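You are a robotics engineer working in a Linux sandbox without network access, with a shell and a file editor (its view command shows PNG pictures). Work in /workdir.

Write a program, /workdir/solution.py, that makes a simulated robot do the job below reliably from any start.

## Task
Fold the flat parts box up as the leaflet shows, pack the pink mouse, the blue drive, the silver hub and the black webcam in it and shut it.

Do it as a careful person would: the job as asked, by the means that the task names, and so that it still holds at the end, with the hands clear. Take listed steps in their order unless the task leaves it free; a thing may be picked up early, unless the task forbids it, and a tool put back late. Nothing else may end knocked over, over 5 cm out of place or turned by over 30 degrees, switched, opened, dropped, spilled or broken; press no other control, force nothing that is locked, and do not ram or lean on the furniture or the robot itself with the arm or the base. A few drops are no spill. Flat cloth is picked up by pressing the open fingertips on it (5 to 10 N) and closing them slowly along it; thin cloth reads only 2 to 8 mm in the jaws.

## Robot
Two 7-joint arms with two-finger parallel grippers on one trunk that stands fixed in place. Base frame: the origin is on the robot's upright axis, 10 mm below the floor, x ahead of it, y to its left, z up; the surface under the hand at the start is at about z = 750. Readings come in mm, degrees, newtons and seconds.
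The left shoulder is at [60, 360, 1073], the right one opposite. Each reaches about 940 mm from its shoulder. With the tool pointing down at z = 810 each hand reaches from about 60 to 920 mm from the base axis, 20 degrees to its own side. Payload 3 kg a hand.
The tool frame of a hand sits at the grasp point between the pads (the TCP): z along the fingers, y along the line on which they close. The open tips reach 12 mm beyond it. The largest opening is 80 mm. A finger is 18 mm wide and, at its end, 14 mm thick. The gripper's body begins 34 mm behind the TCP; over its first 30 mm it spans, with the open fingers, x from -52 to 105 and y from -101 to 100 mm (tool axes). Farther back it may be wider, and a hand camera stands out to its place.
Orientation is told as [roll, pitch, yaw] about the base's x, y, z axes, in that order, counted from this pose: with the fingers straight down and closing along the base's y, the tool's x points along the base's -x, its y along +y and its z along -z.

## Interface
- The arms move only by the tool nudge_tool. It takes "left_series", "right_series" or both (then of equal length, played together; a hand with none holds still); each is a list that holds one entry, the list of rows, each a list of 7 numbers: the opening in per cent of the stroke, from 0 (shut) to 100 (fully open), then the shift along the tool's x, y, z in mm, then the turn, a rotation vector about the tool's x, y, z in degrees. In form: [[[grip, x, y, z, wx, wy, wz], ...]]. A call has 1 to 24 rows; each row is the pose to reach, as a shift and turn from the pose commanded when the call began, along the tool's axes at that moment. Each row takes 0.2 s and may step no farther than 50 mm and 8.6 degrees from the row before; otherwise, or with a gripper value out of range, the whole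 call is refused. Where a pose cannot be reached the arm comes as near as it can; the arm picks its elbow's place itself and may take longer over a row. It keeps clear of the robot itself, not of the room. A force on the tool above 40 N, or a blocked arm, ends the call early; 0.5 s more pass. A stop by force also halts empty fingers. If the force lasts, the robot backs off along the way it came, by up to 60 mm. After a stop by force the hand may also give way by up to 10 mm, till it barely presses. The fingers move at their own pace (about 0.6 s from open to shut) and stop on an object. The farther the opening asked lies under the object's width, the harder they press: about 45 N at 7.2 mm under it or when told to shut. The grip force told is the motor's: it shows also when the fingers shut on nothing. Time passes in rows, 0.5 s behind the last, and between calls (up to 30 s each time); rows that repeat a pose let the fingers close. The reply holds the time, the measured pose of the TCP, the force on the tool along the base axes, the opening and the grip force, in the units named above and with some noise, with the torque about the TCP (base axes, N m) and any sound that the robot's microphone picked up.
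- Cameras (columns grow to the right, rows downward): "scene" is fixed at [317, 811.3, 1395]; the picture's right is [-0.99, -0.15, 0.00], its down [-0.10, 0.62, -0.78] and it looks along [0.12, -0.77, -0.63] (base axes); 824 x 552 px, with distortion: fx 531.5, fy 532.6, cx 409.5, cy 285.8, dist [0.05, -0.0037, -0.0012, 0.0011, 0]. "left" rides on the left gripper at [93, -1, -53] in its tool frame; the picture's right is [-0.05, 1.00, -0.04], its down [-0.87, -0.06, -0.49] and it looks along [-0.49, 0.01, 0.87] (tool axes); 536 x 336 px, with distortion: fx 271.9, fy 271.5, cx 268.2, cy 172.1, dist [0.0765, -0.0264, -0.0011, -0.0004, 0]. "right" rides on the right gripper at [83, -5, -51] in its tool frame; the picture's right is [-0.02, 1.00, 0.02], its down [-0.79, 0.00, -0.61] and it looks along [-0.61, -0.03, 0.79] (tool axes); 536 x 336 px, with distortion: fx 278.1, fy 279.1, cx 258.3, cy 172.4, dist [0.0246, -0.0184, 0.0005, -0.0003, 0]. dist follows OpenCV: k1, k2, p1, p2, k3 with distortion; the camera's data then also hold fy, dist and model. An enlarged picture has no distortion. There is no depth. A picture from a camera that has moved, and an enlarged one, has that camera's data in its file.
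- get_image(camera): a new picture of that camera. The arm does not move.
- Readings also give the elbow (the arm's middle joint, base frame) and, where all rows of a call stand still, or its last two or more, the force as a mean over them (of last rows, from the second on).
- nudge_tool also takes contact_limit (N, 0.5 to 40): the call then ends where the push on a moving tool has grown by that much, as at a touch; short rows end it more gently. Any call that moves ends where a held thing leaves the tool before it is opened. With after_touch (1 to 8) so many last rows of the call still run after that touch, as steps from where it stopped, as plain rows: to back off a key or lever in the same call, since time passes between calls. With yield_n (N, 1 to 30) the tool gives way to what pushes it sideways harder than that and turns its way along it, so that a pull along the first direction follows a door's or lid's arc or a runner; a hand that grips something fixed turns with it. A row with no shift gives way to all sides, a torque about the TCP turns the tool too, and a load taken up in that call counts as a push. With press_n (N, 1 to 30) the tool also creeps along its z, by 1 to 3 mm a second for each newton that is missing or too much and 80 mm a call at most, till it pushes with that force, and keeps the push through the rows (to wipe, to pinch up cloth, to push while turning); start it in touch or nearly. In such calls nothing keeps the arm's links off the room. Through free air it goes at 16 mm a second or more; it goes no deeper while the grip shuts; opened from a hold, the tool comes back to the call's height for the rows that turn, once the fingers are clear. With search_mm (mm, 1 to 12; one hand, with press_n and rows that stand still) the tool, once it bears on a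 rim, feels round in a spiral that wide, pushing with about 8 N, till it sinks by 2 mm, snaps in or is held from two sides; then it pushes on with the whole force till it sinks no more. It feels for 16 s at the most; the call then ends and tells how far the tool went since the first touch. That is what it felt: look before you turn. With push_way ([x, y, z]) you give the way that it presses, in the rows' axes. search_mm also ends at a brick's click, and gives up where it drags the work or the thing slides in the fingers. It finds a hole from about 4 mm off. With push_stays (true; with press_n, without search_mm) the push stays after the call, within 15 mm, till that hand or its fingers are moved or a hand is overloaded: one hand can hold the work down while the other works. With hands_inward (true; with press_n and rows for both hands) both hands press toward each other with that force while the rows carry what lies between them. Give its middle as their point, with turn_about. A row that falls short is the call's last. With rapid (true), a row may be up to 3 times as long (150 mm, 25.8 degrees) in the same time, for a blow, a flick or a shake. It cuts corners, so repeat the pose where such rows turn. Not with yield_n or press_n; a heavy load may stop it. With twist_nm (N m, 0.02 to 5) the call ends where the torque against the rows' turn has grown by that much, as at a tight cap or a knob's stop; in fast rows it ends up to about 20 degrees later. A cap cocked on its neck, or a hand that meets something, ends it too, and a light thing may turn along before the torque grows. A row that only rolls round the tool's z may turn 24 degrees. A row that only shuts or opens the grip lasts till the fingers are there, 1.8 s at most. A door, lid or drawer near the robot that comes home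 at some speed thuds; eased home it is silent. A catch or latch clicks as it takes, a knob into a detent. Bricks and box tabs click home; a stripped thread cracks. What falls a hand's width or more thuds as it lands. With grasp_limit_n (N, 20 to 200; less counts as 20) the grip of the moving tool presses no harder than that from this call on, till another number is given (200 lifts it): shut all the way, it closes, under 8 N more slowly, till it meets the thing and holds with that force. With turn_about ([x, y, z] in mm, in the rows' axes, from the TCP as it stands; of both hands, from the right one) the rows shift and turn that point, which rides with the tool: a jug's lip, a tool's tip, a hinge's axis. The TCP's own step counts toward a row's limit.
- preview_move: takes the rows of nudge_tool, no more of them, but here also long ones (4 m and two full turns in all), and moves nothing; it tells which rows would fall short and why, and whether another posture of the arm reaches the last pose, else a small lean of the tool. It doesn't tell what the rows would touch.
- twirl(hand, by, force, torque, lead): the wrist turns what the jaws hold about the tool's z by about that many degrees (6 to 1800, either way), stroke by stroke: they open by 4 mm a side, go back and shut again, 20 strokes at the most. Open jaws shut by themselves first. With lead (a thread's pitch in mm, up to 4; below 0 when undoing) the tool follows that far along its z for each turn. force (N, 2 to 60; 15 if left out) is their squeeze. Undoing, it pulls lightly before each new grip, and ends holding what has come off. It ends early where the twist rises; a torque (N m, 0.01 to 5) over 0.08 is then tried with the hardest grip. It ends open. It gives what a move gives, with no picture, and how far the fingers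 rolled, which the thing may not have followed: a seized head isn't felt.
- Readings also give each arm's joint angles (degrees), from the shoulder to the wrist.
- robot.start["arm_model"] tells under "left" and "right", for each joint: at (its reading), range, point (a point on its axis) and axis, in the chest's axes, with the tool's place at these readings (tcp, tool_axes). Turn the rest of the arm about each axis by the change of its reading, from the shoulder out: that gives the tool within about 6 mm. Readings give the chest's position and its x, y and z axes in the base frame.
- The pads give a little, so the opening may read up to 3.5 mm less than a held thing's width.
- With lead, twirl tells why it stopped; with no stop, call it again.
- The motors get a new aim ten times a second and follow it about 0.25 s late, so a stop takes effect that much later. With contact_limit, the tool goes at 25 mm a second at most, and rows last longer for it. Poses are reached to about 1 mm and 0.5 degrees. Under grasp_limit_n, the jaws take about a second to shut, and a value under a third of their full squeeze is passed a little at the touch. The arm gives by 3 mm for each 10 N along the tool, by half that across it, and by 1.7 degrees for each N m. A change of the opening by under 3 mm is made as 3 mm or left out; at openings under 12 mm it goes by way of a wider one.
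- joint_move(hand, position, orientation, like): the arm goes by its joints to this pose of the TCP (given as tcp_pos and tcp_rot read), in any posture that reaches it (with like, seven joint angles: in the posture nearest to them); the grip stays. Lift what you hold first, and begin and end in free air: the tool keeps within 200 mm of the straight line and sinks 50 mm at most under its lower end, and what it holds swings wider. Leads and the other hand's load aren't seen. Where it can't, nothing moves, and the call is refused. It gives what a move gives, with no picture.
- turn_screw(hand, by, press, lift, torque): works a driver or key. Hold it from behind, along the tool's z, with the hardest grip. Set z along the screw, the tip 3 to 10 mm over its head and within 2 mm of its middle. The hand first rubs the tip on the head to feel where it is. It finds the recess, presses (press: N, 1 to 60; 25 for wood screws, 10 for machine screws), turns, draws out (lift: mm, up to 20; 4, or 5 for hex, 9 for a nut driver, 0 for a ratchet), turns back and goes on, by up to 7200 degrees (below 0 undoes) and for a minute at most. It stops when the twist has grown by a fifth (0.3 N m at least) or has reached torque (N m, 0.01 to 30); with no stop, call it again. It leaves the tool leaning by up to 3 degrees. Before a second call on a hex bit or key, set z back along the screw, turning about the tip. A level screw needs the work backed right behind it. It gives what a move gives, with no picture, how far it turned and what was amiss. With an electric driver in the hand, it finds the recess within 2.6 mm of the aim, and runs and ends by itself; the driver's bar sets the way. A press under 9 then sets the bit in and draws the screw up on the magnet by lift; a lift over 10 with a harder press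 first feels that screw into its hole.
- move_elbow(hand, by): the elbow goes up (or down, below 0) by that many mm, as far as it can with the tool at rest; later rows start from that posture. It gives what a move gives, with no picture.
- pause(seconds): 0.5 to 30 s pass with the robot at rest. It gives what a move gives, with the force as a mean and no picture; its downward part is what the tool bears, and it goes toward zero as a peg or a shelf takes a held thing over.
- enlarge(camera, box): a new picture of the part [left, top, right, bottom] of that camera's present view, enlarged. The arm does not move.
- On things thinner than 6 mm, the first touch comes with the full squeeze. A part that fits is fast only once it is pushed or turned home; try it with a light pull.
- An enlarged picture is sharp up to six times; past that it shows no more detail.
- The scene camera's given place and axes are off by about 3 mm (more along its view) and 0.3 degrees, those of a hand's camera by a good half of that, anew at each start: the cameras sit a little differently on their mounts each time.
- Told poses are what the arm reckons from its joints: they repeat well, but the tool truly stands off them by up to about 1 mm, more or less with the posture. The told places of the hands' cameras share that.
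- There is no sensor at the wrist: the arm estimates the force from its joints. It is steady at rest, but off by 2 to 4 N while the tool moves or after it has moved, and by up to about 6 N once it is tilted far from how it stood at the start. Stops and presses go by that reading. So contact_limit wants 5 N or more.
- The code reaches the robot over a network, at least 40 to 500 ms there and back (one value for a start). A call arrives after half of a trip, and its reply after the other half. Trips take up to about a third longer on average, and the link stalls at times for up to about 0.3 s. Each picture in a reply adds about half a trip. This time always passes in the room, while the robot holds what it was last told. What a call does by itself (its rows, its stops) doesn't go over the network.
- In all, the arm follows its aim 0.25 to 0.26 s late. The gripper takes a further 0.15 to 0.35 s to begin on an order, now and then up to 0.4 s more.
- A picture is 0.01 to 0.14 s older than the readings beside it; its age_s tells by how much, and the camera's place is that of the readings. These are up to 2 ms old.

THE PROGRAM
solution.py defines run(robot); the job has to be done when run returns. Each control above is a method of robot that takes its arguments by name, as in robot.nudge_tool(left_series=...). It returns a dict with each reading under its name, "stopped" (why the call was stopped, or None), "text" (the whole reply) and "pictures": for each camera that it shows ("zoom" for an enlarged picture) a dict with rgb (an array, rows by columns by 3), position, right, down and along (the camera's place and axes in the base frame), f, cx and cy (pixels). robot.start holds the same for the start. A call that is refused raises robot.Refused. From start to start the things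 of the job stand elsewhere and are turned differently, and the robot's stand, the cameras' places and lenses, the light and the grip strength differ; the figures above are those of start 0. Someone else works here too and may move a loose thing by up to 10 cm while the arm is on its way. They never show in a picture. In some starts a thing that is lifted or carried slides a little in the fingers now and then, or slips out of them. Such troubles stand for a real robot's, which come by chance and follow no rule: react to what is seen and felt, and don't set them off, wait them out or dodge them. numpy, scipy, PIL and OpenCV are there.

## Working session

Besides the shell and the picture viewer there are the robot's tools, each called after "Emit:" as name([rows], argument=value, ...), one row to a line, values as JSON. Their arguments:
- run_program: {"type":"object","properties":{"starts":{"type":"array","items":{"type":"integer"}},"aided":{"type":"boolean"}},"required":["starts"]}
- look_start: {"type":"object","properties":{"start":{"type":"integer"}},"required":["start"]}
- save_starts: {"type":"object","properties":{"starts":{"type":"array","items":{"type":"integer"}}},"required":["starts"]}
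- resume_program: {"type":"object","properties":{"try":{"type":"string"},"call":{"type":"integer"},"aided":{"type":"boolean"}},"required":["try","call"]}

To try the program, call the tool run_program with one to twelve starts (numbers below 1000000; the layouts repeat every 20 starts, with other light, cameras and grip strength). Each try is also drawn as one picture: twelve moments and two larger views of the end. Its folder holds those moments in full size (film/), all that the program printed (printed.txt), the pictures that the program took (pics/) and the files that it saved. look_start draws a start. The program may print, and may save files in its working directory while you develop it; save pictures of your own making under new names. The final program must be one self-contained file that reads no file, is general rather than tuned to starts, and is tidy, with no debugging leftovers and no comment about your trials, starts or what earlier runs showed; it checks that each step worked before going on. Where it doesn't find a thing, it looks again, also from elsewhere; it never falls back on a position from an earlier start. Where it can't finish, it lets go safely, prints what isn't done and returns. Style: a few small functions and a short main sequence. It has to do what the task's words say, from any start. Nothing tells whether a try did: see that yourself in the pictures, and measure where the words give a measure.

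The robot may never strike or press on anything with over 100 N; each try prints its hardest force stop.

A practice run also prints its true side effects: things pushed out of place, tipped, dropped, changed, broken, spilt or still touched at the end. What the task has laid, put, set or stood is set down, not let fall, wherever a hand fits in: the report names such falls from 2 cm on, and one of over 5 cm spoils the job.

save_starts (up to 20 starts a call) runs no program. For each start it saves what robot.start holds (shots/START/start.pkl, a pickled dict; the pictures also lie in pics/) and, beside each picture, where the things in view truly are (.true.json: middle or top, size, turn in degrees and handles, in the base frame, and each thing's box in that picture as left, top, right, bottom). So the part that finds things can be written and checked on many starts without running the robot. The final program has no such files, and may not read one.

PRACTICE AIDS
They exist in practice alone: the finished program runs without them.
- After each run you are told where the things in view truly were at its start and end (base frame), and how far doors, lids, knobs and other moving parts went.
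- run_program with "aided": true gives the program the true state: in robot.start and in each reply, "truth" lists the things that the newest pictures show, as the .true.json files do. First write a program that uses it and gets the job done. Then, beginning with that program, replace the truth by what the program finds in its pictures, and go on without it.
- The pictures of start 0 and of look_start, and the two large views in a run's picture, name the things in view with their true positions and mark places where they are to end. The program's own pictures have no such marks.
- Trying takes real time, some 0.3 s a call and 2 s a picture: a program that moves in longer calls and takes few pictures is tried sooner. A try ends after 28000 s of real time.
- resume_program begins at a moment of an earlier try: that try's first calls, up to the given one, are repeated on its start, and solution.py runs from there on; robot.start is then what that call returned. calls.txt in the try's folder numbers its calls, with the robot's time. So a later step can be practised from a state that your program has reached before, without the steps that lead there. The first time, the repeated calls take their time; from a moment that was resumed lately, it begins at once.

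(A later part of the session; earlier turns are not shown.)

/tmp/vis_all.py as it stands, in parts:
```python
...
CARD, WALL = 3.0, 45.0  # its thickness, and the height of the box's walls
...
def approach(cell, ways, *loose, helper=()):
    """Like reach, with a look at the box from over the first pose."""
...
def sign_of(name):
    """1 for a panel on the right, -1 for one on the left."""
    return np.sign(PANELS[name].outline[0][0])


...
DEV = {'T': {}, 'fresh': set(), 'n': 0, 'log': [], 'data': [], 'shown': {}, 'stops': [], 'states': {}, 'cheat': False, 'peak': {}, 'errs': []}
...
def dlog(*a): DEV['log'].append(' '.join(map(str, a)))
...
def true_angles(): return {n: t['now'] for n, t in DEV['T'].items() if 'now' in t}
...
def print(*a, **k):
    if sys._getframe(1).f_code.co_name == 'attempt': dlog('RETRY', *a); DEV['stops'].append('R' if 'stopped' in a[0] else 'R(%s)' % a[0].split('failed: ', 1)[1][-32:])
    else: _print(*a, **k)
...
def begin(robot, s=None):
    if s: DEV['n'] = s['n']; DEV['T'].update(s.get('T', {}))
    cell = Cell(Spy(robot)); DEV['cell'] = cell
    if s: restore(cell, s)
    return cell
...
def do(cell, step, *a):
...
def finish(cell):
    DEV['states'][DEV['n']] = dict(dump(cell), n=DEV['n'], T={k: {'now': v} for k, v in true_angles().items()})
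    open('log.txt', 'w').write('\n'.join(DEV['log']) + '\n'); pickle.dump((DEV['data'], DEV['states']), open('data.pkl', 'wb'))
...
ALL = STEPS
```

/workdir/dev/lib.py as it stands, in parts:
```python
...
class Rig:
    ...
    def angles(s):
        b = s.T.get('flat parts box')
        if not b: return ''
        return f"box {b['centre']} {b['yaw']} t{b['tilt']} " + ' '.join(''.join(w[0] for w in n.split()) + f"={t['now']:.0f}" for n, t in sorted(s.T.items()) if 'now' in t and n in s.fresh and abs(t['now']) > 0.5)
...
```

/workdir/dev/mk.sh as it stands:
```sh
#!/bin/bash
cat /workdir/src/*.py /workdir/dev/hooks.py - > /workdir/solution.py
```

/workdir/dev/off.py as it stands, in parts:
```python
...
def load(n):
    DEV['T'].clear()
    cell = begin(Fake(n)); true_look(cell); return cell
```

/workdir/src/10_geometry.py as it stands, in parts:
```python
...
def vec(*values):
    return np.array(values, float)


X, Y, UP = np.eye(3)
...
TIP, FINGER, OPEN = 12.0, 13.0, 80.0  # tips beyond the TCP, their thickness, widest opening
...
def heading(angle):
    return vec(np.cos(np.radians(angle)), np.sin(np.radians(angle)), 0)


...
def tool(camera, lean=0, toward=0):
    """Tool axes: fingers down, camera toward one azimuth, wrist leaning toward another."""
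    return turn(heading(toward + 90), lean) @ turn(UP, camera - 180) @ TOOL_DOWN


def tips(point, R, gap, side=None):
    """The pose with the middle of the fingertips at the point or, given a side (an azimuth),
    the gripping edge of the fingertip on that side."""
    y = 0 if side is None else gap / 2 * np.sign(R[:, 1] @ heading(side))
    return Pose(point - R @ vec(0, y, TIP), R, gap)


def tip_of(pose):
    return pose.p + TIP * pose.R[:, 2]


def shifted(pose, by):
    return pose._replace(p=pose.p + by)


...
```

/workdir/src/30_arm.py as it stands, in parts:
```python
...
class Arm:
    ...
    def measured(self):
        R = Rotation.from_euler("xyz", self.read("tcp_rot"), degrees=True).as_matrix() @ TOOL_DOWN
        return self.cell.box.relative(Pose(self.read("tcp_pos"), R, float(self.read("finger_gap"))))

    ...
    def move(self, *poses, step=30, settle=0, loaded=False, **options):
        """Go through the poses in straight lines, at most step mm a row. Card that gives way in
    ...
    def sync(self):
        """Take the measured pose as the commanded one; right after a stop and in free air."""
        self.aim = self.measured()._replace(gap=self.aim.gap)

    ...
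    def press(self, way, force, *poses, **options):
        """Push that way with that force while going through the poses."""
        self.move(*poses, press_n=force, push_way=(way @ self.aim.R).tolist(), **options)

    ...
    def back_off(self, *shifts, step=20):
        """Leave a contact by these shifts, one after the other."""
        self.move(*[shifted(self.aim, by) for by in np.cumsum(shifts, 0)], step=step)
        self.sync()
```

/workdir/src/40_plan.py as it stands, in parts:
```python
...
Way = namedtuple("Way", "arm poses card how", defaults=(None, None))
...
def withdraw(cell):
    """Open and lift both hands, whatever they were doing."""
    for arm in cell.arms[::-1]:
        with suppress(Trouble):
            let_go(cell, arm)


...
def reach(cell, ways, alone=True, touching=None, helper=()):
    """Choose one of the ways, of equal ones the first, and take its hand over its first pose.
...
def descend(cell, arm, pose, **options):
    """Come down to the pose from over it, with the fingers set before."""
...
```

View /workdir/pics/maps.png

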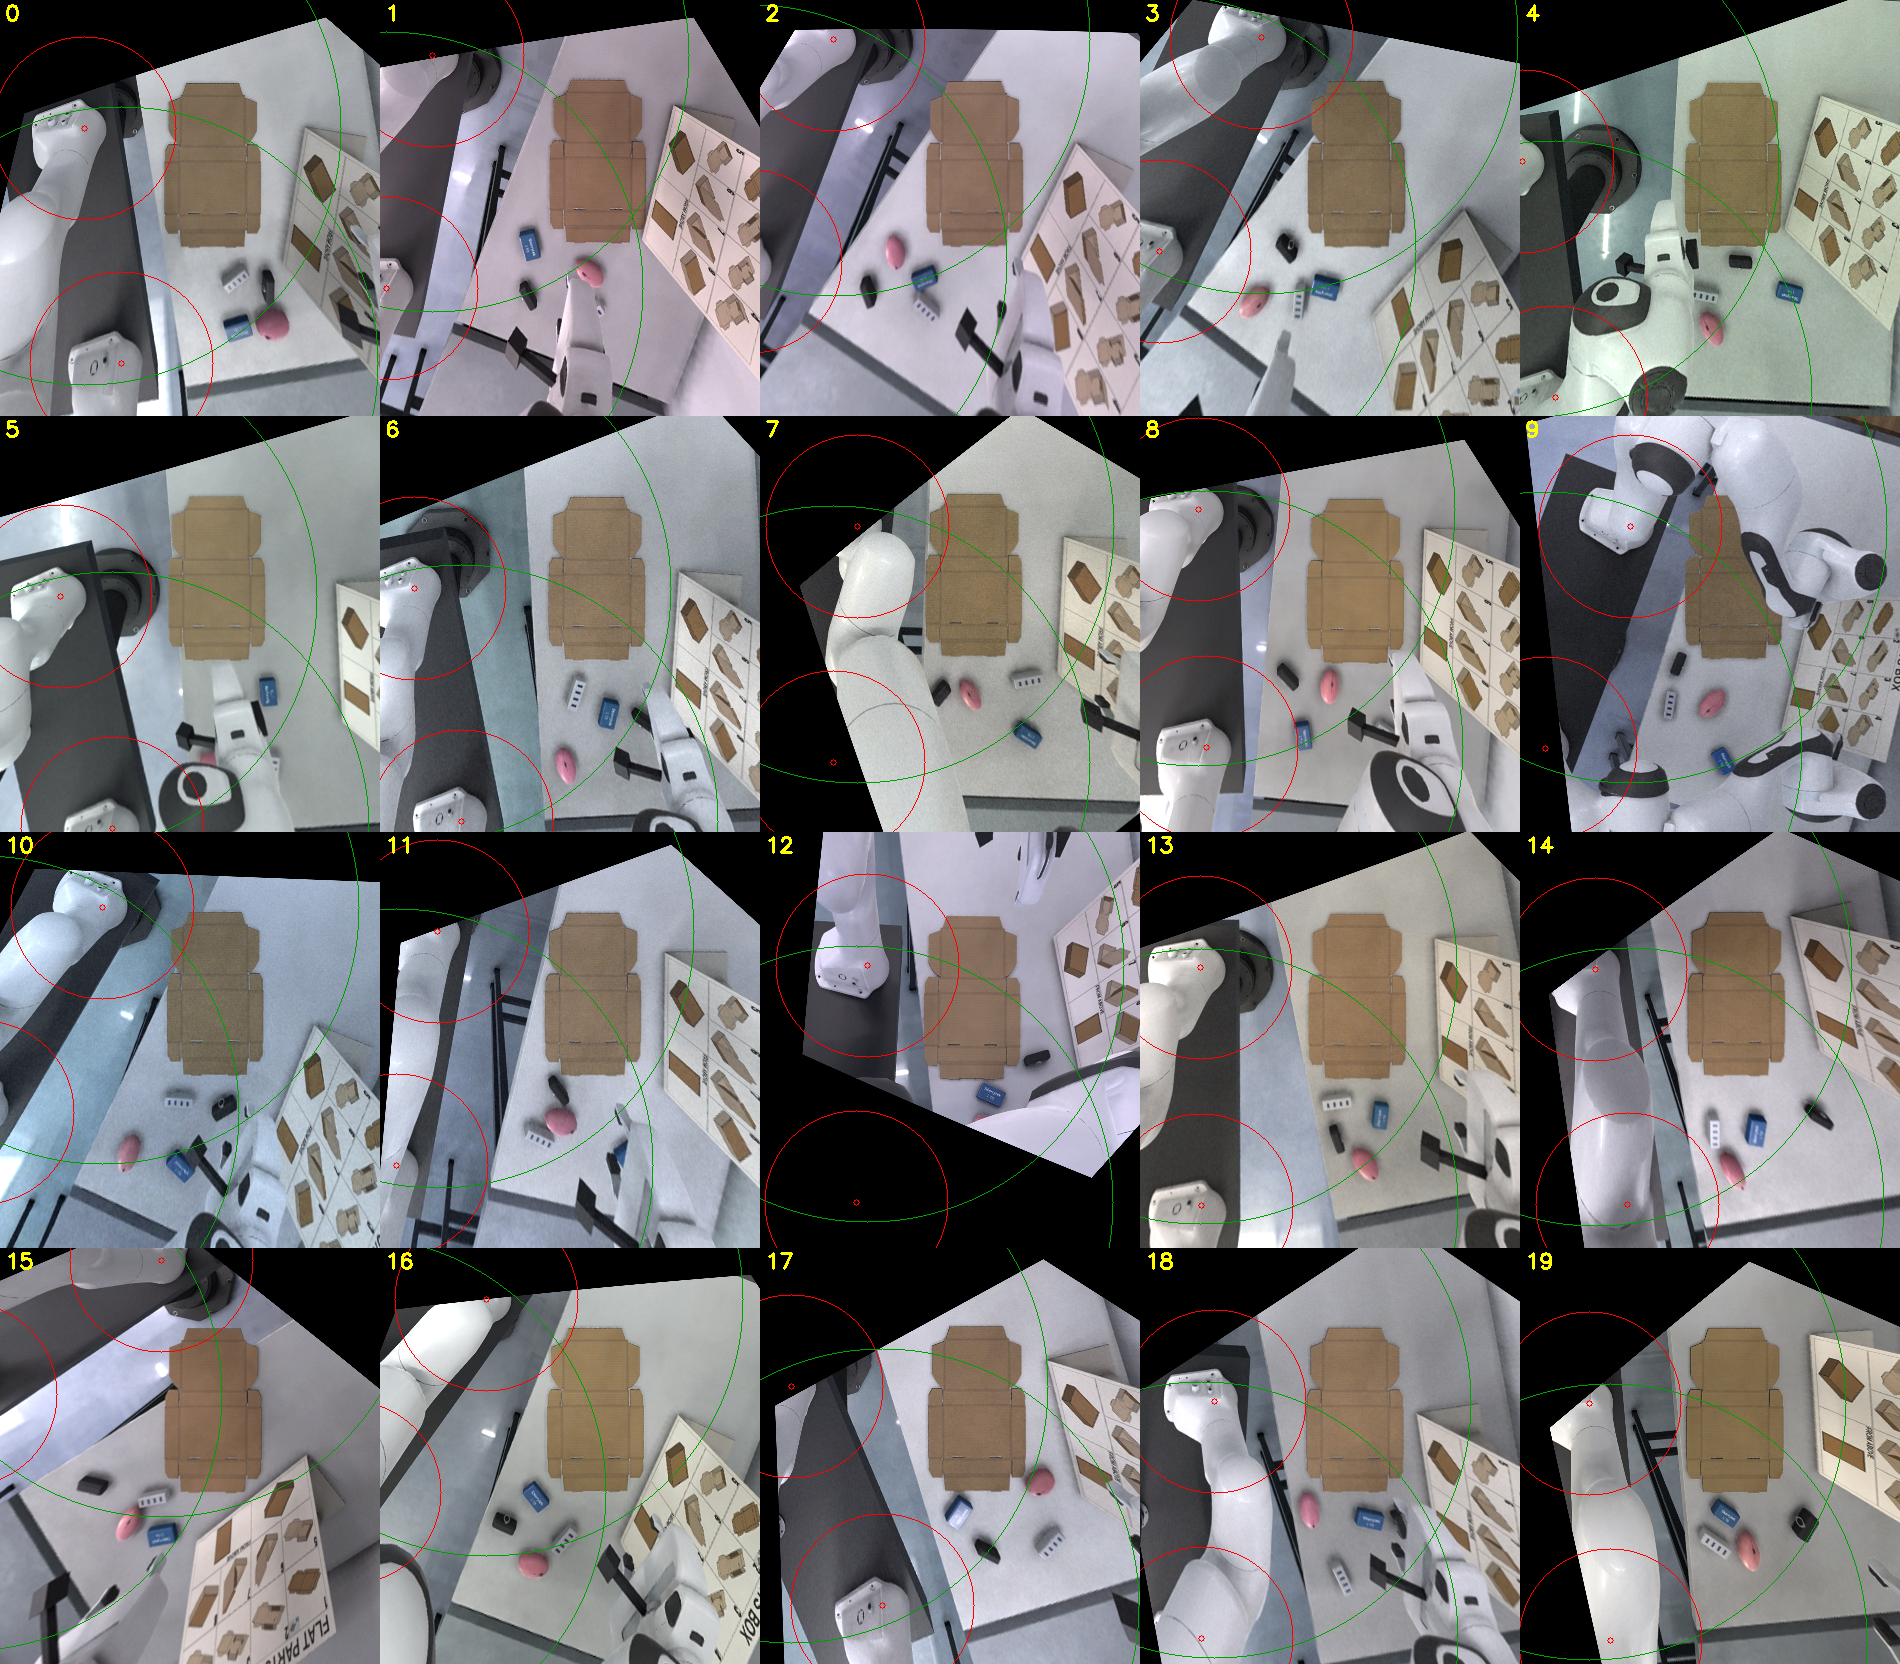

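```bash
cd /workdir && cp old/src_115/60_crease.py src/60_crease.py; cat dev/fake.py dev/dry.py; python3 - <<'E'
import pickle,numpy as np
L=pickle.load(open('/workdir/dev/layouts.pkl','rb'))
print(type(L), L[0] if not isinstance(L,dict) else list(L.items())[0])
E
```

```text
exec(open('/workdir/dev/vis.py').read())
LAY=pickle.load(open('/workdir/dev/layouts.pkl','rb'))
class Fake:
    class Refused(Exception): pass
    def __init__(s,n,rows=True):
        s.start=start_of(n); s.r={k:v for k,v in s.start.items() if k not in('pictures','truth')}; s.cell=c=Cell(s); restore(c,LAY[n]); s.rows=rows; s.worst=(99,'')
        DEV['cell']=c; c.reply=s.r
        for a in c.arms: p=parking(c,a); s.put(a,c.box.place(p),a.solve([p])[0][0]); a.sync()
    def put(s,a,pose,q,text=''):
        n=a.name; s.r.update({n+'_tcp_pos':pose.p,n+'_tcp_rot':Rotation.from_matrix(pose.R@TOOL_DOWN).as_euler('xyz',degrees=True),n+'_finger_gap':max(pose.gap,8),n+'_joint angles':q,n+'_grip_force':10,n+'_contact_force':(0,0,10),'stopped':None,'text':text}); return s.r
    def joint_move(s,hand,position,orientation,like):
        a=getattr(s.cell,hand); return s.put(a,Pose(vec(*position),Rotation.from_euler('xyz',orientation,degrees=True).as_matrix()@TOOL_DOWN,a.commanded.gap),vec(*like))
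    def nudge_tool(s,left_series=None,right_series=None,**kw):
        a=s.cell.left if left_series else s.cell.right; rows=vec(*(left_series or right_series)[0]); p0,R0,_=s.cell.box.place(a.measured()); q=a.joints()[None]; low,high=a.model['range'].T; Q=[]; bad=''
        for r in rows[::-1][::2][::-1]:
            p,R=p0+R0@r[1:4],R0@turn(r[4:],1)
            for _ in range(6):
                pts,ax,at,now=a.links(q); e=np.hstack([(p-at)/300,np.cross(now,R[None],axis=1).sum(2)/2])[0]
                if norm(e)<.004: break
                J=np.dstack([np.cross(ax,at-pts)/300,ax])[:,0].T*((q[0]>low)&(q[0]<high)|(_==0)); q=np.clip(q+np.degrees(J.T@np.linalg.solve(J@J.T+1e-3*np.eye(6),e)),low,high)
            if norm(e)>.02: bad='out of reach'
            Q.append(q[0])
        m=room(s.cell,a,vec(*Q),s.cell.other(a).joints()).min()
        if m<s.worst[0]:
            f=sys._getframe(1)
            while f.f_code.co_name in ('move','press','grip','back_off','anchored'): f=f.f_back
            s.worst=(m,f.f_code.co_name)
        return s.put(a,Pose(p,R,r[0]*.8),q[0],bad)
def look(cell,views,*loose): return True
def View(arm): return None
def track(*a): return True
def grip_thing(*a): pass
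def attempt(cell,step,*a,tries=1): return step(cell,*a)
def dry(F,todo,verbose=False):
    c=F.cell; out=[]
    for step,*a in todo:
        F.worst=(99,''); DEV['log']=[]; name=short(step.__name__.replace('_',' '))+''.join(':'+short(x) for x in a[:1])
        try: step(c,*a)
        except Trouble as e:
            tb=[f.name for f in traceback.extract_tb(e.__traceback__)]; out.append(f"{name}/{[t for t in tb if t not in('reach','approach','travel','check','move','stand_by')][-1][:7]}!{str(e).split()[-1]}")
            if verbose: print(out[-1],*[l for l in DEV['log'] if 'why' in l][:verbose],sep='\n',flush=True)
            for arm in c.arms: p=parking(c,arm); F.put(arm,c.box.place(p),arm.solve([p])[0][0]); arm.sync()
            c.angles.update(AFTER.get(name,{}))
        else:
            if F.worst[0]<-8: out.append(f"{name}/{F.worst[1][:7]}{F.worst[0]:.0f}")
    return out
AFTER={'cp:rs':{'right side':70},'lls':{'left side':52},'fs:rs':{'right side':90,'right front ear':-35,'right back ear':-35},'fs:ls':{'left side':90,'left front ear':-35,'left back ear':-35},**{'fe:'+short(n):{n:90} for n in PANELS if 'ear' in n},'rfw':{'front wall':90,'wall top':90,'inner wall':90,'right side':90},'rbw':{'back wall':29},'lld':{'back wall':0},'cp:rw':{'right wing':90},'cp:lw':{'left wing':90},'cp:f':{'flap':60}}
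exec(open('/workdir/dev/fake.py').read())
V=int(sys.argv[2]) if len(sys.argv)>2 else 0
def one(n):
    F=Fake(n); c=F.cell; out=[]
    for st in ALL[1:]:
        out+=dry(F,[st],V)
        if st[0] in (raise_front_wall, raise_back_wall): out.append('w'+''.join([l.split()[1] for l in DEV['log'] if ' way' in l][:1]))
        if st[0] is place_box: out.append('(%.0f %.0f %.0f)'%(*c.box.origin[:2],c.box.yaw))
    return n,out
import multiprocessing as mp
for n,o in mp.get_context('fork').Pool(1 if V else 2).imap(one,eval(sys.argv[1])): print(n,*o,flush=True)
<class 'list'> {'box': ([423.97, 130.31, 749.52], -8.95), 'leaflet': ([657.9432918541895, 72.21071643186968, 749.52], -18.0), 'angles': {'floor': 0.0, 'front wall': 0.0, 'wall top': 0.0, 'inner wall': 0.0, 'back wall': 0.0, 'lid': 0.0, 'flap': 0.0, 'right side': 0.0, 'right back ear': 0.0, 'right front ear': 0.0, 'right wing': 0.0, 'left side': 0.0, 'left back ear': 0.0, 'left front ear': 0.0, 'left wing': 0.0}, 'things': {'pink mouse': ([537.0, -290.0, 749.52], -176.00000000000003), 'blue drive': ([433.0, -289.0, 749.52], -172.0), 'silver hub': ([449.0, -140.0, 749.52], -151.0), 'black webcam': ([539.0, -172.0, 749.52], -101.0)}, 'arms': [([0.0, 0.0, 0.0, 0.0, 0.0, 0.0, 0.0], None, 80.0), ([0.0, 0.0, 0.0, 0.0, 0.0, 0.0, 0.0], None, 80.0)], 'table': ([250.0, 130.31, 749.52], 0.0)}
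```

```bash
cd /workdir
cat > /tmp/new1.py <<'E'
def pin_floor(cell, holder, spots, helper, *loose):
    ways = [Way(holder, [tips(vec(*spot, CARD), tool(camera, lean, camera), OPEN)])
            for spot, lean, camera in product(spots, (0, 14, -14), (30, 150, -30, -150))]
    pin, = approach(cell, ways, *loose, helper=helper).poses
    descend(cell, holder, pin)
    holder.press(-UP, 20, settle=8, push_stays=True)

def ear_poses(sign, camera, inner):
    def lifting(angle, r):
        cos, sin, _ = heading(angle) * r
        R = tool(camera, 2 * inner, -90)
        if inner: return tips(vec(120 * sign, -78.3 - cos, sin), R, OPEN, -90)
        return tips(vec(120 * sign, -78.3 - cos, sin), R, 24 + 2 * FINGER, 90)._replace(gap=24)
    return [lifting(1, 66), lifting(-0.7, 63), lifting(-0.7, 55), *[lifting(a, 55) for a in (12, 26, 40)]]

def edge_pose(sign, camera, y, L, angle, below, lean=0, out=0):
    cos, sin, _ = heading(angle) * L
    R = tool(camera, lean, 90 + 90 * sign)
    return tips(vec(sign * (101.5 + cos + out), y, sin) + below * R[:, 2] + 9 * R[:, 0] * np.sign(R[0, 0]) * sign, R, 24)

def raise_side(cell, name, inner):
    sign, arm = sign_of(name), cell.right
    ear = name.replace('side', 'front ear'); A = lambda: '%.0f/%.0f e%.0f/%.0f' % (DEV['peak'].get(name, 0), true_angles()[name], DEV['peak'].get(ear, 0), true_angles()[ear])
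    ways = [Way(arm, [*ear_poses(sign, c, inner)[::5], edge_pose(sign, c, -137, 44, 14, 9), edge_pose(sign, c, -137, 44, 55, 9, 20), edge_pose(sign, c, -45, 45, 14, 9), edge_pose(sign, c, -45, 42, 140, 0)], how=c) for c in (180, 0)]
    pin_floor(cell, cell.left, [(-55 * sign, 25)], ways[0].poses, name)
    c = reach(cell, ways, alone=False).how
    poses = ear_poses(sign, c, inner)
    descend(cell, arm, poses[0]); arm.move(*poses[1:3], step=3); arm.move(*poses[3:], step=15); out = [A()]
    arm.back_off(-25 * Y, 10 * UP + 45 * sign * X); out.append(A())
    z = 36 * heading(true_angles()[ear])[1]; a0 = np.degrees(np.arctan2(z, 42.5)); L = np.hypot(z, 42.5)
    if z > 5:
        arm.move(edge_pose(sign, c, -137, L, a0, z - 1, 0, 14), settle=3); arm.move(edge_pose(sign, c, -137, L, a0, z - 1), step=4)
        arm.press(-sign * X, 10, settle=6); out.append(A()); arm.aim = edge_pose(sign, c, -137, L, a0, z - 1)
        for a in (25, 40, 55):
            arm.press(-sign * X, 9, *[edge_pose(sign, c, -137, L, b, z - 1, (b - 15) / 2) for b in (a - 7, a)], step=3); out.append(A())
        arm.back_off(30 * sign * X); out.append(A())
        a0 = true_angles()[name]; z = min(45 * heading(a0)[1] - 1, 9)
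        arm.move(edge_pose(sign, c, -137, 45, a0, z, 0, 14), edge_pose(sign, c, -45, 45, a0, z, 0, 14)); arm.move(edge_pose(sign, c, -45, 45, a0, z), step=4)
        arm.press(-sign * X, 8, settle=5); arm.aim = edge_pose(sign, c, -45, 45, a0, z)
        arm.move(*[edge_pose(sign, c, -45, 44, a, z) for a in (30, 40, 50)], step=4); out.append(A())
        arm.sync()
        arm.move(*[edge_pose(sign, c, -45, 45, a, z) for a in (60, 75, 90)], *[edge_pose(sign, c, -45, 40, a, 0) for a in (100, 120, 140)], step=8); out.append(A())
        way = vec(-0.37 * sign, 0, -0.93)
        for _ in range(6):
            arm.press(way, 29, settle=9)
            if tip_of(arm.measured())[2] < 19.5: break
            arm.move(shifted(arm.aim, -6 * way), step=4)
        arm.back_off(-20 * way, -35 * way); out.append(A())
        cell.angles[name] = 90
    print(name, 'inner' if inner else 'outer', ' | '.join(out))
    withdraw(cell)
def run(robot):
    cell = begin(robot)
    for s in ALL[:1]: do(cell, *s)
    k = int(cell.box.origin[0] > 560)
    for name in ('left side', 'right side'):
        DEV['step'] = name; dlog('=====', name); k = 1 - k
        try: raise_side(cell, name, k)
        except Trouble as e: print(name, str(e)[:100]); withdraw(cell)
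    finish(cell)
E
dev/mk.sh < /tmp/new1.py; python3 -c "import solution"
```

```text
(no output)
```

Emit:
run_program(starts=[48,62,72,14], aided=true)

```text
start 48: the program ran to its end; ended at 127 s after 64 calls; force stops 1, the hardest at 40 N; side effects: none; picture: runs/118_start48/film.png
truly, at the start (base frame, mm): flat parts box middle [523.0, 68.0, 740.0], turned -2.0 degrees; pink mouse middle [435.0, -171.0, 755.0], turned -10.0 degrees; flat parts box inside top [523.0, 70.0, 741.0], turned -2.0 degrees; blue drive middle [351.0, -318.0, 747.0], turned -82.0 degrees; silver hub middle [607.0, -319.0, 747.0], turned 142.0 degrees; black webcam middle [309.0, -136.0, 752.0], turned -48.0 degrees; box leaflet middle [819.0, 76.0, 871.0], turned -94.0 degrees; flat parts box right back ear middle [650.0, 167.0, 740.0], turned to 0.0 degrees (shut 90.0, open 0.0); flat parts box right side middle [647.0, 64.0, 740.0], turned to 0.0 degrees (shut 90.0, open 0.0); flat parts box back wall middle [527.0, 172.0, 740.0], turned to -0.0 degrees (shut 90.0, open 0.0); flat parts box right lid wing middle [644.0, 270.0, 740.0], turned to 0.0 degrees (shut 90.0, open 0.0); flat parts box right front ear middle [643.0, -43.0, 740.0], turned to -0.0 degrees (shut 90.0, open 0.0); flat parts box lid middle [530.0, 271.0, 740.0], turned to 0.0 degrees (shut 90.0, open 0.0); flat parts box front wall middle [519.0, -36.0, 740.0], turned to -0.0 degrees (shut 90.0, open 0.0); flat parts box wall top middle [518.0, -62.0, 740.0], turned to -0.0 degrees (shut 90.0, open 0.0); flat parts box inner wall middle [517.0, -87.0, 740.0], turned to 0.0 degrees (shut 90.0, open 0.0)
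truly, at the end (base frame, mm): flat parts box middle [531.0, 66.0, 740.0], turned 0.0 degrees; pink mouse middle [435.0, -171.0, 755.0], turned -10.0 degrees; flat parts box inside top [531.0, 68.0, 741.0], turned 0.0 degrees; blue drive middle [351.0, -318.0, 747.0], turned -82.0 degrees; silver hub middle [607.0, -319.0, 747.0], turned 142.0 degrees; black webcam middle [309.0, -136.0, 752.0], turned -48.0 degrees; flat parts box left side middle [416.0, 66.0, 758.0], turned to 53.1 degrees (shut 90.0, open 0.0); flat parts box left front ear middle [422.0, -40.0, 762.0], turned to 14.4 degrees (shut 90.0, open 0.0); flat parts box right side middle [655.0, 66.0, 740.0], turned to 0.0 degrees (shut 90.0, open 0.0); flat parts box back wall middle [531.0, 171.0, 740.0], turned to -0.0 degrees (shut 90.0, open 0.0); flat parts box right back ear middle [655.0, 170.0, 740.0], turned to 0.3 degrees (shut 90.0, open 0.0); flat parts box front wall middle [531.0, -38.0, 740.0], turned to 0.2 degrees (shut 90.0, open 0.0); flat parts box left back ear middle [416.0, 170.0, 758.0], turned to 0.0 degrees (shut 90.0, open 0.0); flat parts box wall top middle [531.0, -64.0, 740.0], turned to 0.1 degrees (shut 90.0, open 0.0); flat parts box right front ear middle [655.0, -40.0, 740.0], turned to 0.0 degrees (shut 90.0, open 0.0); flat parts box inner wall middle [531.0, -89.0, 741.0], turned to 0.7 degrees (shut 90.0, open 0.0)
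truly, parts that move: flat parts box right back ear turns from 90 (shut) to 0 (open) degrees: 0 at the start, 0 to 0.3 on the way, 0.3 at the end; flat parts box right side turns from 90 (shut) to 0 (open) degrees: 0 at the start, 0 to 0 on the way, 0 at the end; flat parts box back wall turns from 90 (shut) to 0 (open) degrees: -0 at the start, -0 to 0.3 on the way, -0 at the end; flat parts box right lid wing turns from 90 (shut) to 0 (open) degrees: 0 at the start, 0 to 0 on the way, 0 at the end; flat parts box right front ear turns from 90 (shut) to 0 (open) degrees: -0 at the start, -0 to -0 on the way, 0 at the end; flat parts box lid turns from 90 (shut) to 0 (open) degrees: 0 at the start, 0 to 0 on the way, -0 at the end; flat parts box front wall turns from 90 (shut) to 0 (open) degrees: -0 at the start, -1.2 to 0.2 on the way, 0.2 at the end; flat parts box wall top turns from 90 (shut) to 0 (open) degrees: -0 at the start, -0 to 0.2 on the way, 0.1 at the end
left side the right arm does not reach
right side the right arm finds no way: it found no way there; nothing moved

start 62: the program ran to its end; ended at 171 s after 76 calls; force stops 0; side effects: none; picture: runs/118_start62/film.png
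truly, at the start (base frame, mm): flat parts box middle [616.0, 100.0, 738.0], turned 21.0 degrees; pink mouse middle [461.0, -157.0, 752.0], turned -139.0 degrees; flat parts box inside top [616.0, 102.0, 740.0], turned 21.0 degrees; blue drive middle [570.0, -201.0, 745.0], turned -138.0 degrees; silver hub middle [607.0, -281.0, 745.0], turned -22.0 degrees; black webcam middle [425.0, -291.0, 750.0], turned -49.0 degrees; flat parts box back wall middle [580.0, 198.0, 738.0], turned to -0.0 degrees (shut 90.0, open 0.0); flat parts box front wall middle [653.0, 2.0, 738.0], turned to -0.0 degrees (shut 90.0, open 0.0); flat parts box right side middle [733.0, 144.0, 738.0], turned to 0.0 degrees (shut 90.0, open 0.0); flat parts box left side middle [500.0, 56.0, 738.0], turned to 0.0 degrees (shut 90.0, open 0.0); flat parts box wall top middle [662.0, -22.0, 738.0], turned to -0.0 degrees (shut 90.0, open 0.0); flat parts box right back ear middle [696.0, 241.0, 738.0], turned to 0.0 degrees (shut 90.0, open 0.0); flat parts box right front ear middle [770.0, 44.0, 738.0], turned to -0.0 degrees (shut 90.0, open 0.0); flat parts box inner wall middle [671.0, -46.0, 738.0], turned to 0.0 degrees (shut 90.0, open 0.0); flat parts box left back ear middle [464.0, 153.0, 738.0], turned to 0.0 degrees (shut 90.0, open 0.0); flat parts box left front ear middle [538.0, -44.0, 738.0], turned to -0.0 degrees (shut 90.0, open 0.0)
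truly, at the end (base frame, mm): flat parts box middle [641.0, 110.0, 739.0], turned 23.0 degrees; pink mouse middle [461.0, -157.0, 752.0], turned -139.0 degrees; flat parts box inside top [640.0, 111.0, 740.0], turned 23.0 degrees; blue drive middle [570.0, -201.0, 745.0], turned -138.0 degrees; silver hub middle [607.0, -281.0, 745.0], turned -22.0 degrees; black webcam middle [425.0, -291.0, 750.0], turned -49.0 degrees; flat parts box left side middle [533.0, 64.0, 755.0], turned to 46.4 degrees (shut 90.0, open 0.0); flat parts box left back ear middle [493.0, 160.0, 755.0], turned to 0.0 degrees (shut 90.0, open 0.0); flat parts box back wall middle [600.0, 206.0, 739.0], turned to 0.0 degrees (shut 90.0, open 0.0); flat parts box left front ear middle [579.0, -31.0, 760.0], turned to 15.2 degrees (shut 90.0, open 0.0); flat parts box front wall middle [681.0, 14.0, 739.0], turned to 0.0 degrees (shut 90.0, open 0.0); flat parts box wall top middle [691.0, -10.0, 739.0], turned to 0.0 degrees (shut 90.0, open 0.0); flat parts box right side middle [755.0, 158.0, 739.0], turned to 0.4 degrees (shut 90.0, open 0.0); flat parts box lid middle [562.0, 297.0, 739.0], turned to -0.0 degrees (shut 90.0, open 0.0); flat parts box left lid wing middle [455.0, 255.0, 739.0], turned to 0.0 degrees (shut 90.0, open 0.0); flat parts box inner wall middle [701.0, -34.0, 739.0], turned to 0.0 degrees (shut 90.0, open 0.0)
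truly, parts that move: flat parts box back wall turns from 90 (shut) to 0 (open) degrees: -0 at the start, -0 to -0 on the way, 0 at the end; flat parts box front wall turns from 90 (shut) to 0 (open) degrees: -0 at the start, -0 to -0 on the way, 0 at the end; flat parts box right side turns from 90 (shut) to 0 (open) degrees: 0 at the start, 0 to 0.4 on the way, 0.4 at the end; flat parts box left side turns from 90 (shut) to 0 (open) degrees: 0 at the start, 0 to 86.5 on the way, 46.4 at the end; flat parts box wall top turns from 90 (shut) to 0 (open) degrees: -0 at the start, -0 to -0 on the way, 0 at the end; flat parts box right back ear turns from 90 (shut) to 0 (open) degrees: 0 at the start, 0 to 0 on the way, 0 at the end; flat parts box right front ear turns from 90 (shut) to 0 (open) degrees: -0 at the start, -0 to -0 on the way, 0 at the end; flat parts box inner wall turns from 90 (shut) to 0 (open) degrees: 0 at the start, 0 to 0 on the way, 0 at the end
left side the right arm does not reach
right side no hand finds room

start 72: the program ran to its end; ended at 148 s after 78 calls; force stops 1, the hardest at 40 N; side effects: none; picture: runs/118_start72/film.png
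truly, at the start (base frame, mm): flat parts box middle [391.0, 219.0, 740.0], turned 3.0 degrees; pink mouse middle [449.0, -101.0, 755.0], turned -125.0 degrees; flat parts box inside top [391.0, 221.0, 741.0], turned 3.0 degrees; blue drive middle [458.0, -7.0, 747.0], turned -22.0 degrees; silver hub middle [618.0, -48.0, 747.0], turned -4.0 degrees; black webcam middle [589.0, 109.0, 752.0], turned 20.0 degrees; flat parts box right lid wing middle [495.0, 430.0, 740.0], turned to 0.0 degrees (shut 90.0, open 0.0); flat parts box right back ear middle [510.0, 328.0, 740.0], turned to 0.0 degrees (shut 90.0, open 0.0); box leaflet middle [767.0, 303.0, 871.0], turned -76.0 degrees; flat parts box lid middle [381.0, 422.0, 740.0], turned to 0.0 degrees (shut 90.0, open 0.0); flat parts box lid flap middle [377.0, 516.0, 740.0], turned to 0.0 degrees (shut 90.0, open 0.0); flat parts box back wall middle [386.0, 323.0, 740.0], turned to -0.0 degrees (shut 90.0, open 0.0); flat parts box right side middle [515.0, 225.0, 740.0], turned to 0.0 degrees (shut 90.0, open 0.0); flat parts box left lid wing middle [267.0, 420.0, 740.0], turned to 0.0 degrees (shut 90.0, open 0.0)
truly, at the end (base frame, mm): flat parts box middle [424.0, 225.0, 740.0], turned 8.0 degrees; pink mouse middle [449.0, -101.0, 755.0], turned -125.0 degrees; flat parts box inside top [424.0, 227.0, 742.0], turned 8.0 degrees; blue drive middle [458.0, -7.0, 747.0], turned -22.0 degrees; silver hub middle [618.0, -48.0, 747.0], turned -4.0 degrees; black webcam middle [606.0, 105.0, 752.0], turned 26.0 degrees; flat parts box left side middle [315.0, 210.0, 761.0], turned to 65.9 degrees (shut 90.0, open 0.0); flat parts box left back ear middle [300.0, 313.0, 760.0], turned to -1.2 degrees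 (shut 90.0, open 0.0); flat parts box back wall middle [410.0, 329.0, 740.0], turned to -0.0 degrees (shut 90.0, open 0.0); flat parts box left front ear middle [332.0, 105.0, 762.0], turned to 7.3 degrees (shut 90.0, open 0.0); flat parts box front wall middle [439.0, 122.0, 740.0], turned to 0.0 degrees (shut 90.0, open 0.0); flat parts box wall top middle [442.0, 97.0, 740.0], turned to 0.6 degrees (shut 90.0, open 0.0); flat parts box right side middle [547.0, 242.0, 740.0], turned to 0.1 degrees (shut 90.0, open 0.0); flat parts box lid middle [397.0, 427.0, 740.0], turned to -0.0 degrees (shut 90.0, open 0.0); flat parts box inner wall middle [445.0, 71.0, 740.0], turned to 0.5 degrees (shut 90.0, open 0.0); flat parts box left lid wing middle [283.0, 414.0, 740.0], turned to 0.0 degrees (shut 90.0, open 0.0)
truly, parts that move: flat parts box right lid wing turns from 90 (shut) to 0 (open) degrees: 0 at the start, 0 to 0 on the way, 0 at the end; flat parts box right back ear turns from 90 (shut) to 0 (open) degrees: 0 at the start, 0 to 1.2 on the way, 1.1 at the end; flat parts box lid turns from 90 (shut) to 0 (open) degrees: 0 at the start, 0 to 0 on the way, -0 at the end; flat parts box lid flap turns from 90 (shut) to 0 (open) degrees: 0 at the start, 0 to 0 on the way, -0 at the end; flat parts box back wall turns from 90 (shut) to 0 (open) degrees: -0 at the start, -0 to -0 on the way, -0 at the end; flat parts box right side turns from 90 (shut) to 0 (open) degrees: 0 at the start, 0 to 0.1 on the way, 0.1 at the end; flat parts box left lid wing turns from 90 (shut) to 0 (open) degrees: 0 at the start, 0 to 0 on the way, 0 at the end; flat parts box left back ear turns from 90 (shut) to 0 (open) degrees: 0 at the start, -1.2 to 0 on the way, -1.2 at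 the end
left side the right arm stopped in row 11 (left hand): the force on the tool passed its limit at 40 N (the rea
right side no hand finds room

start 14: the program ran to its end; ended at 124 s after 64 calls; force stops 0; side effects: none; picture: runs/118_start14/film.png
truly, at the start (base frame, mm): flat parts box middle [458.0, 160.0, 745.0], turned -8.0 degrees; pink mouse middle [379.0, -285.0, 759.0], turned -151.0 degrees; flat parts box inside top [459.0, 162.0, 746.0], turned -8.0 degrees; blue drive middle [465.0, -179.0, 752.0], turned 73.0 degrees; silver hub middle [340.0, -162.0, 752.0], turned 83.0 degrees; black webcam middle [654.0, -156.0, 756.0], turned 141.0 degrees; box leaflet middle [772.0, 241.0, 876.0], turned -85.0 degrees; flat parts box right side middle [581.0, 143.0, 745.0], turned to 0.0 degrees (shut 90.0, open 0.0); flat parts box right back ear middle [596.0, 246.0, 745.0], turned to 0.0 degrees (shut 90.0, open 0.0); flat parts box right front ear middle [566.0, 37.0, 745.0], turned to -0.0 degrees (shut 90.0, open 0.0); flat parts box back wall middle [473.0, 263.0, 745.0], turned to -0.0 degrees (shut 90.0, open 0.0); flat parts box front wall middle [444.0, 57.0, 745.0], turned to -0.0 degrees (shut 90.0, open 0.0); flat parts box right lid wing middle [600.0, 348.0, 745.0], turned to 0.0 degrees (shut 90.0, open 0.0); flat parts box wall top middle [440.0, 31.0, 745.0], turned to -0.0 degrees (shut 90.0, open 0.0); flat parts box inner wall middle [437.0, 6.0, 745.0], turned to 0.0 degrees (shut 90.0, open 0.0); flat parts box lid middle [487.0, 361.0, 745.0], turned to 0.0 degrees (shut 90.0, open 0.0)
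truly, at the end (base frame, mm): flat parts box middle [464.0, 158.0, 745.0], turned -6.0 degrees; pink mouse middle [379.0, -285.0, 759.0], turned -151.0 degrees; flat parts box inside top [464.0, 160.0, 746.0], turned -6.0 degrees; blue drive middle [465.0, -179.0, 752.0], turned 73.0 degrees; silver hub middle [340.0, -162.0, 752.0], turned 83.0 degrees; black webcam middle [654.0, -156.0, 756.0], turned 141.0 degrees; flat parts box left side middle [340.0, 172.0, 745.0], turned to 1.3 degrees (shut 90.0, open 0.0); flat parts box left front ear middle [329.0, 67.0, 753.0], turned to 15.3 degrees (shut 90.0, open 0.0); flat parts box right side middle [587.0, 145.0, 745.0], turned to 0.0 degrees (shut 90.0, open 0.0); flat parts box front wall middle [452.0, 55.0, 745.0], turned to 0.0 degrees (shut 90.0, open 0.0); flat parts box back wall middle [475.0, 262.0, 745.0], turned to -0.0 degrees (shut 90.0, open 0.0); flat parts box wall top middle [449.0, 29.0, 745.0], turned to -0.0 degrees (shut 90.0, open 0.0); flat parts box right back ear middle [598.0, 248.0, 745.0], turned to 0.0 degrees (shut 90.0, open 0.0); flat parts box inner wall middle [446.0, 4.0, 745.0], turned to -0.0 degrees (shut 90.0, open 0.0); flat parts box left back ear middle [352.0, 275.0, 745.0], turned to 0.0 degrees (shut 90.0, open 0.0); flat parts box right front ear middle [575.0, 38.0, 745.0], turned to 0.0 degrees (shut 90.0, open 0.0)
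truly, parts that move: flat parts box right side turns from 90 (shut) to 0 (open) degrees: 0 at the start, 0 to 0 on the way, 0 at the end; flat parts box right back ear turns from 90 (shut) to 0 (open) degrees: 0 at the start, 0 to 0 on the way, 0 at the end; flat parts box right front ear turns from 90 (shut) to 0 (open) degrees: -0 at the start, -0 to -0 on the way, 0 at the end; flat parts box back wall turns from 90 (shut) to 0 (open) degrees: -0 at the start, -0 to -0 on the way, -0 at the end; flat parts box front wall turns from 90 (shut) to 0 (open) degrees: -0 at the start, -0 to -0 on the way, 0 at the end; flat parts box right lid wing turns from 90 (shut) to 0 (open) degrees: 0 at the start, 0 to 0 on the way, 0 at the end; flat parts box wall top turns from 90 (shut) to 0 (open) degrees: -0 at the start, -0 to -0 on the way, -0 at the end; flat parts box inner wall turns from 90 (shut) to 0 (open) degrees: 0 at the start, 0 to 0 on the way, -0 at the end
left side the right arm does not reach
right side the right arm does not reach
```

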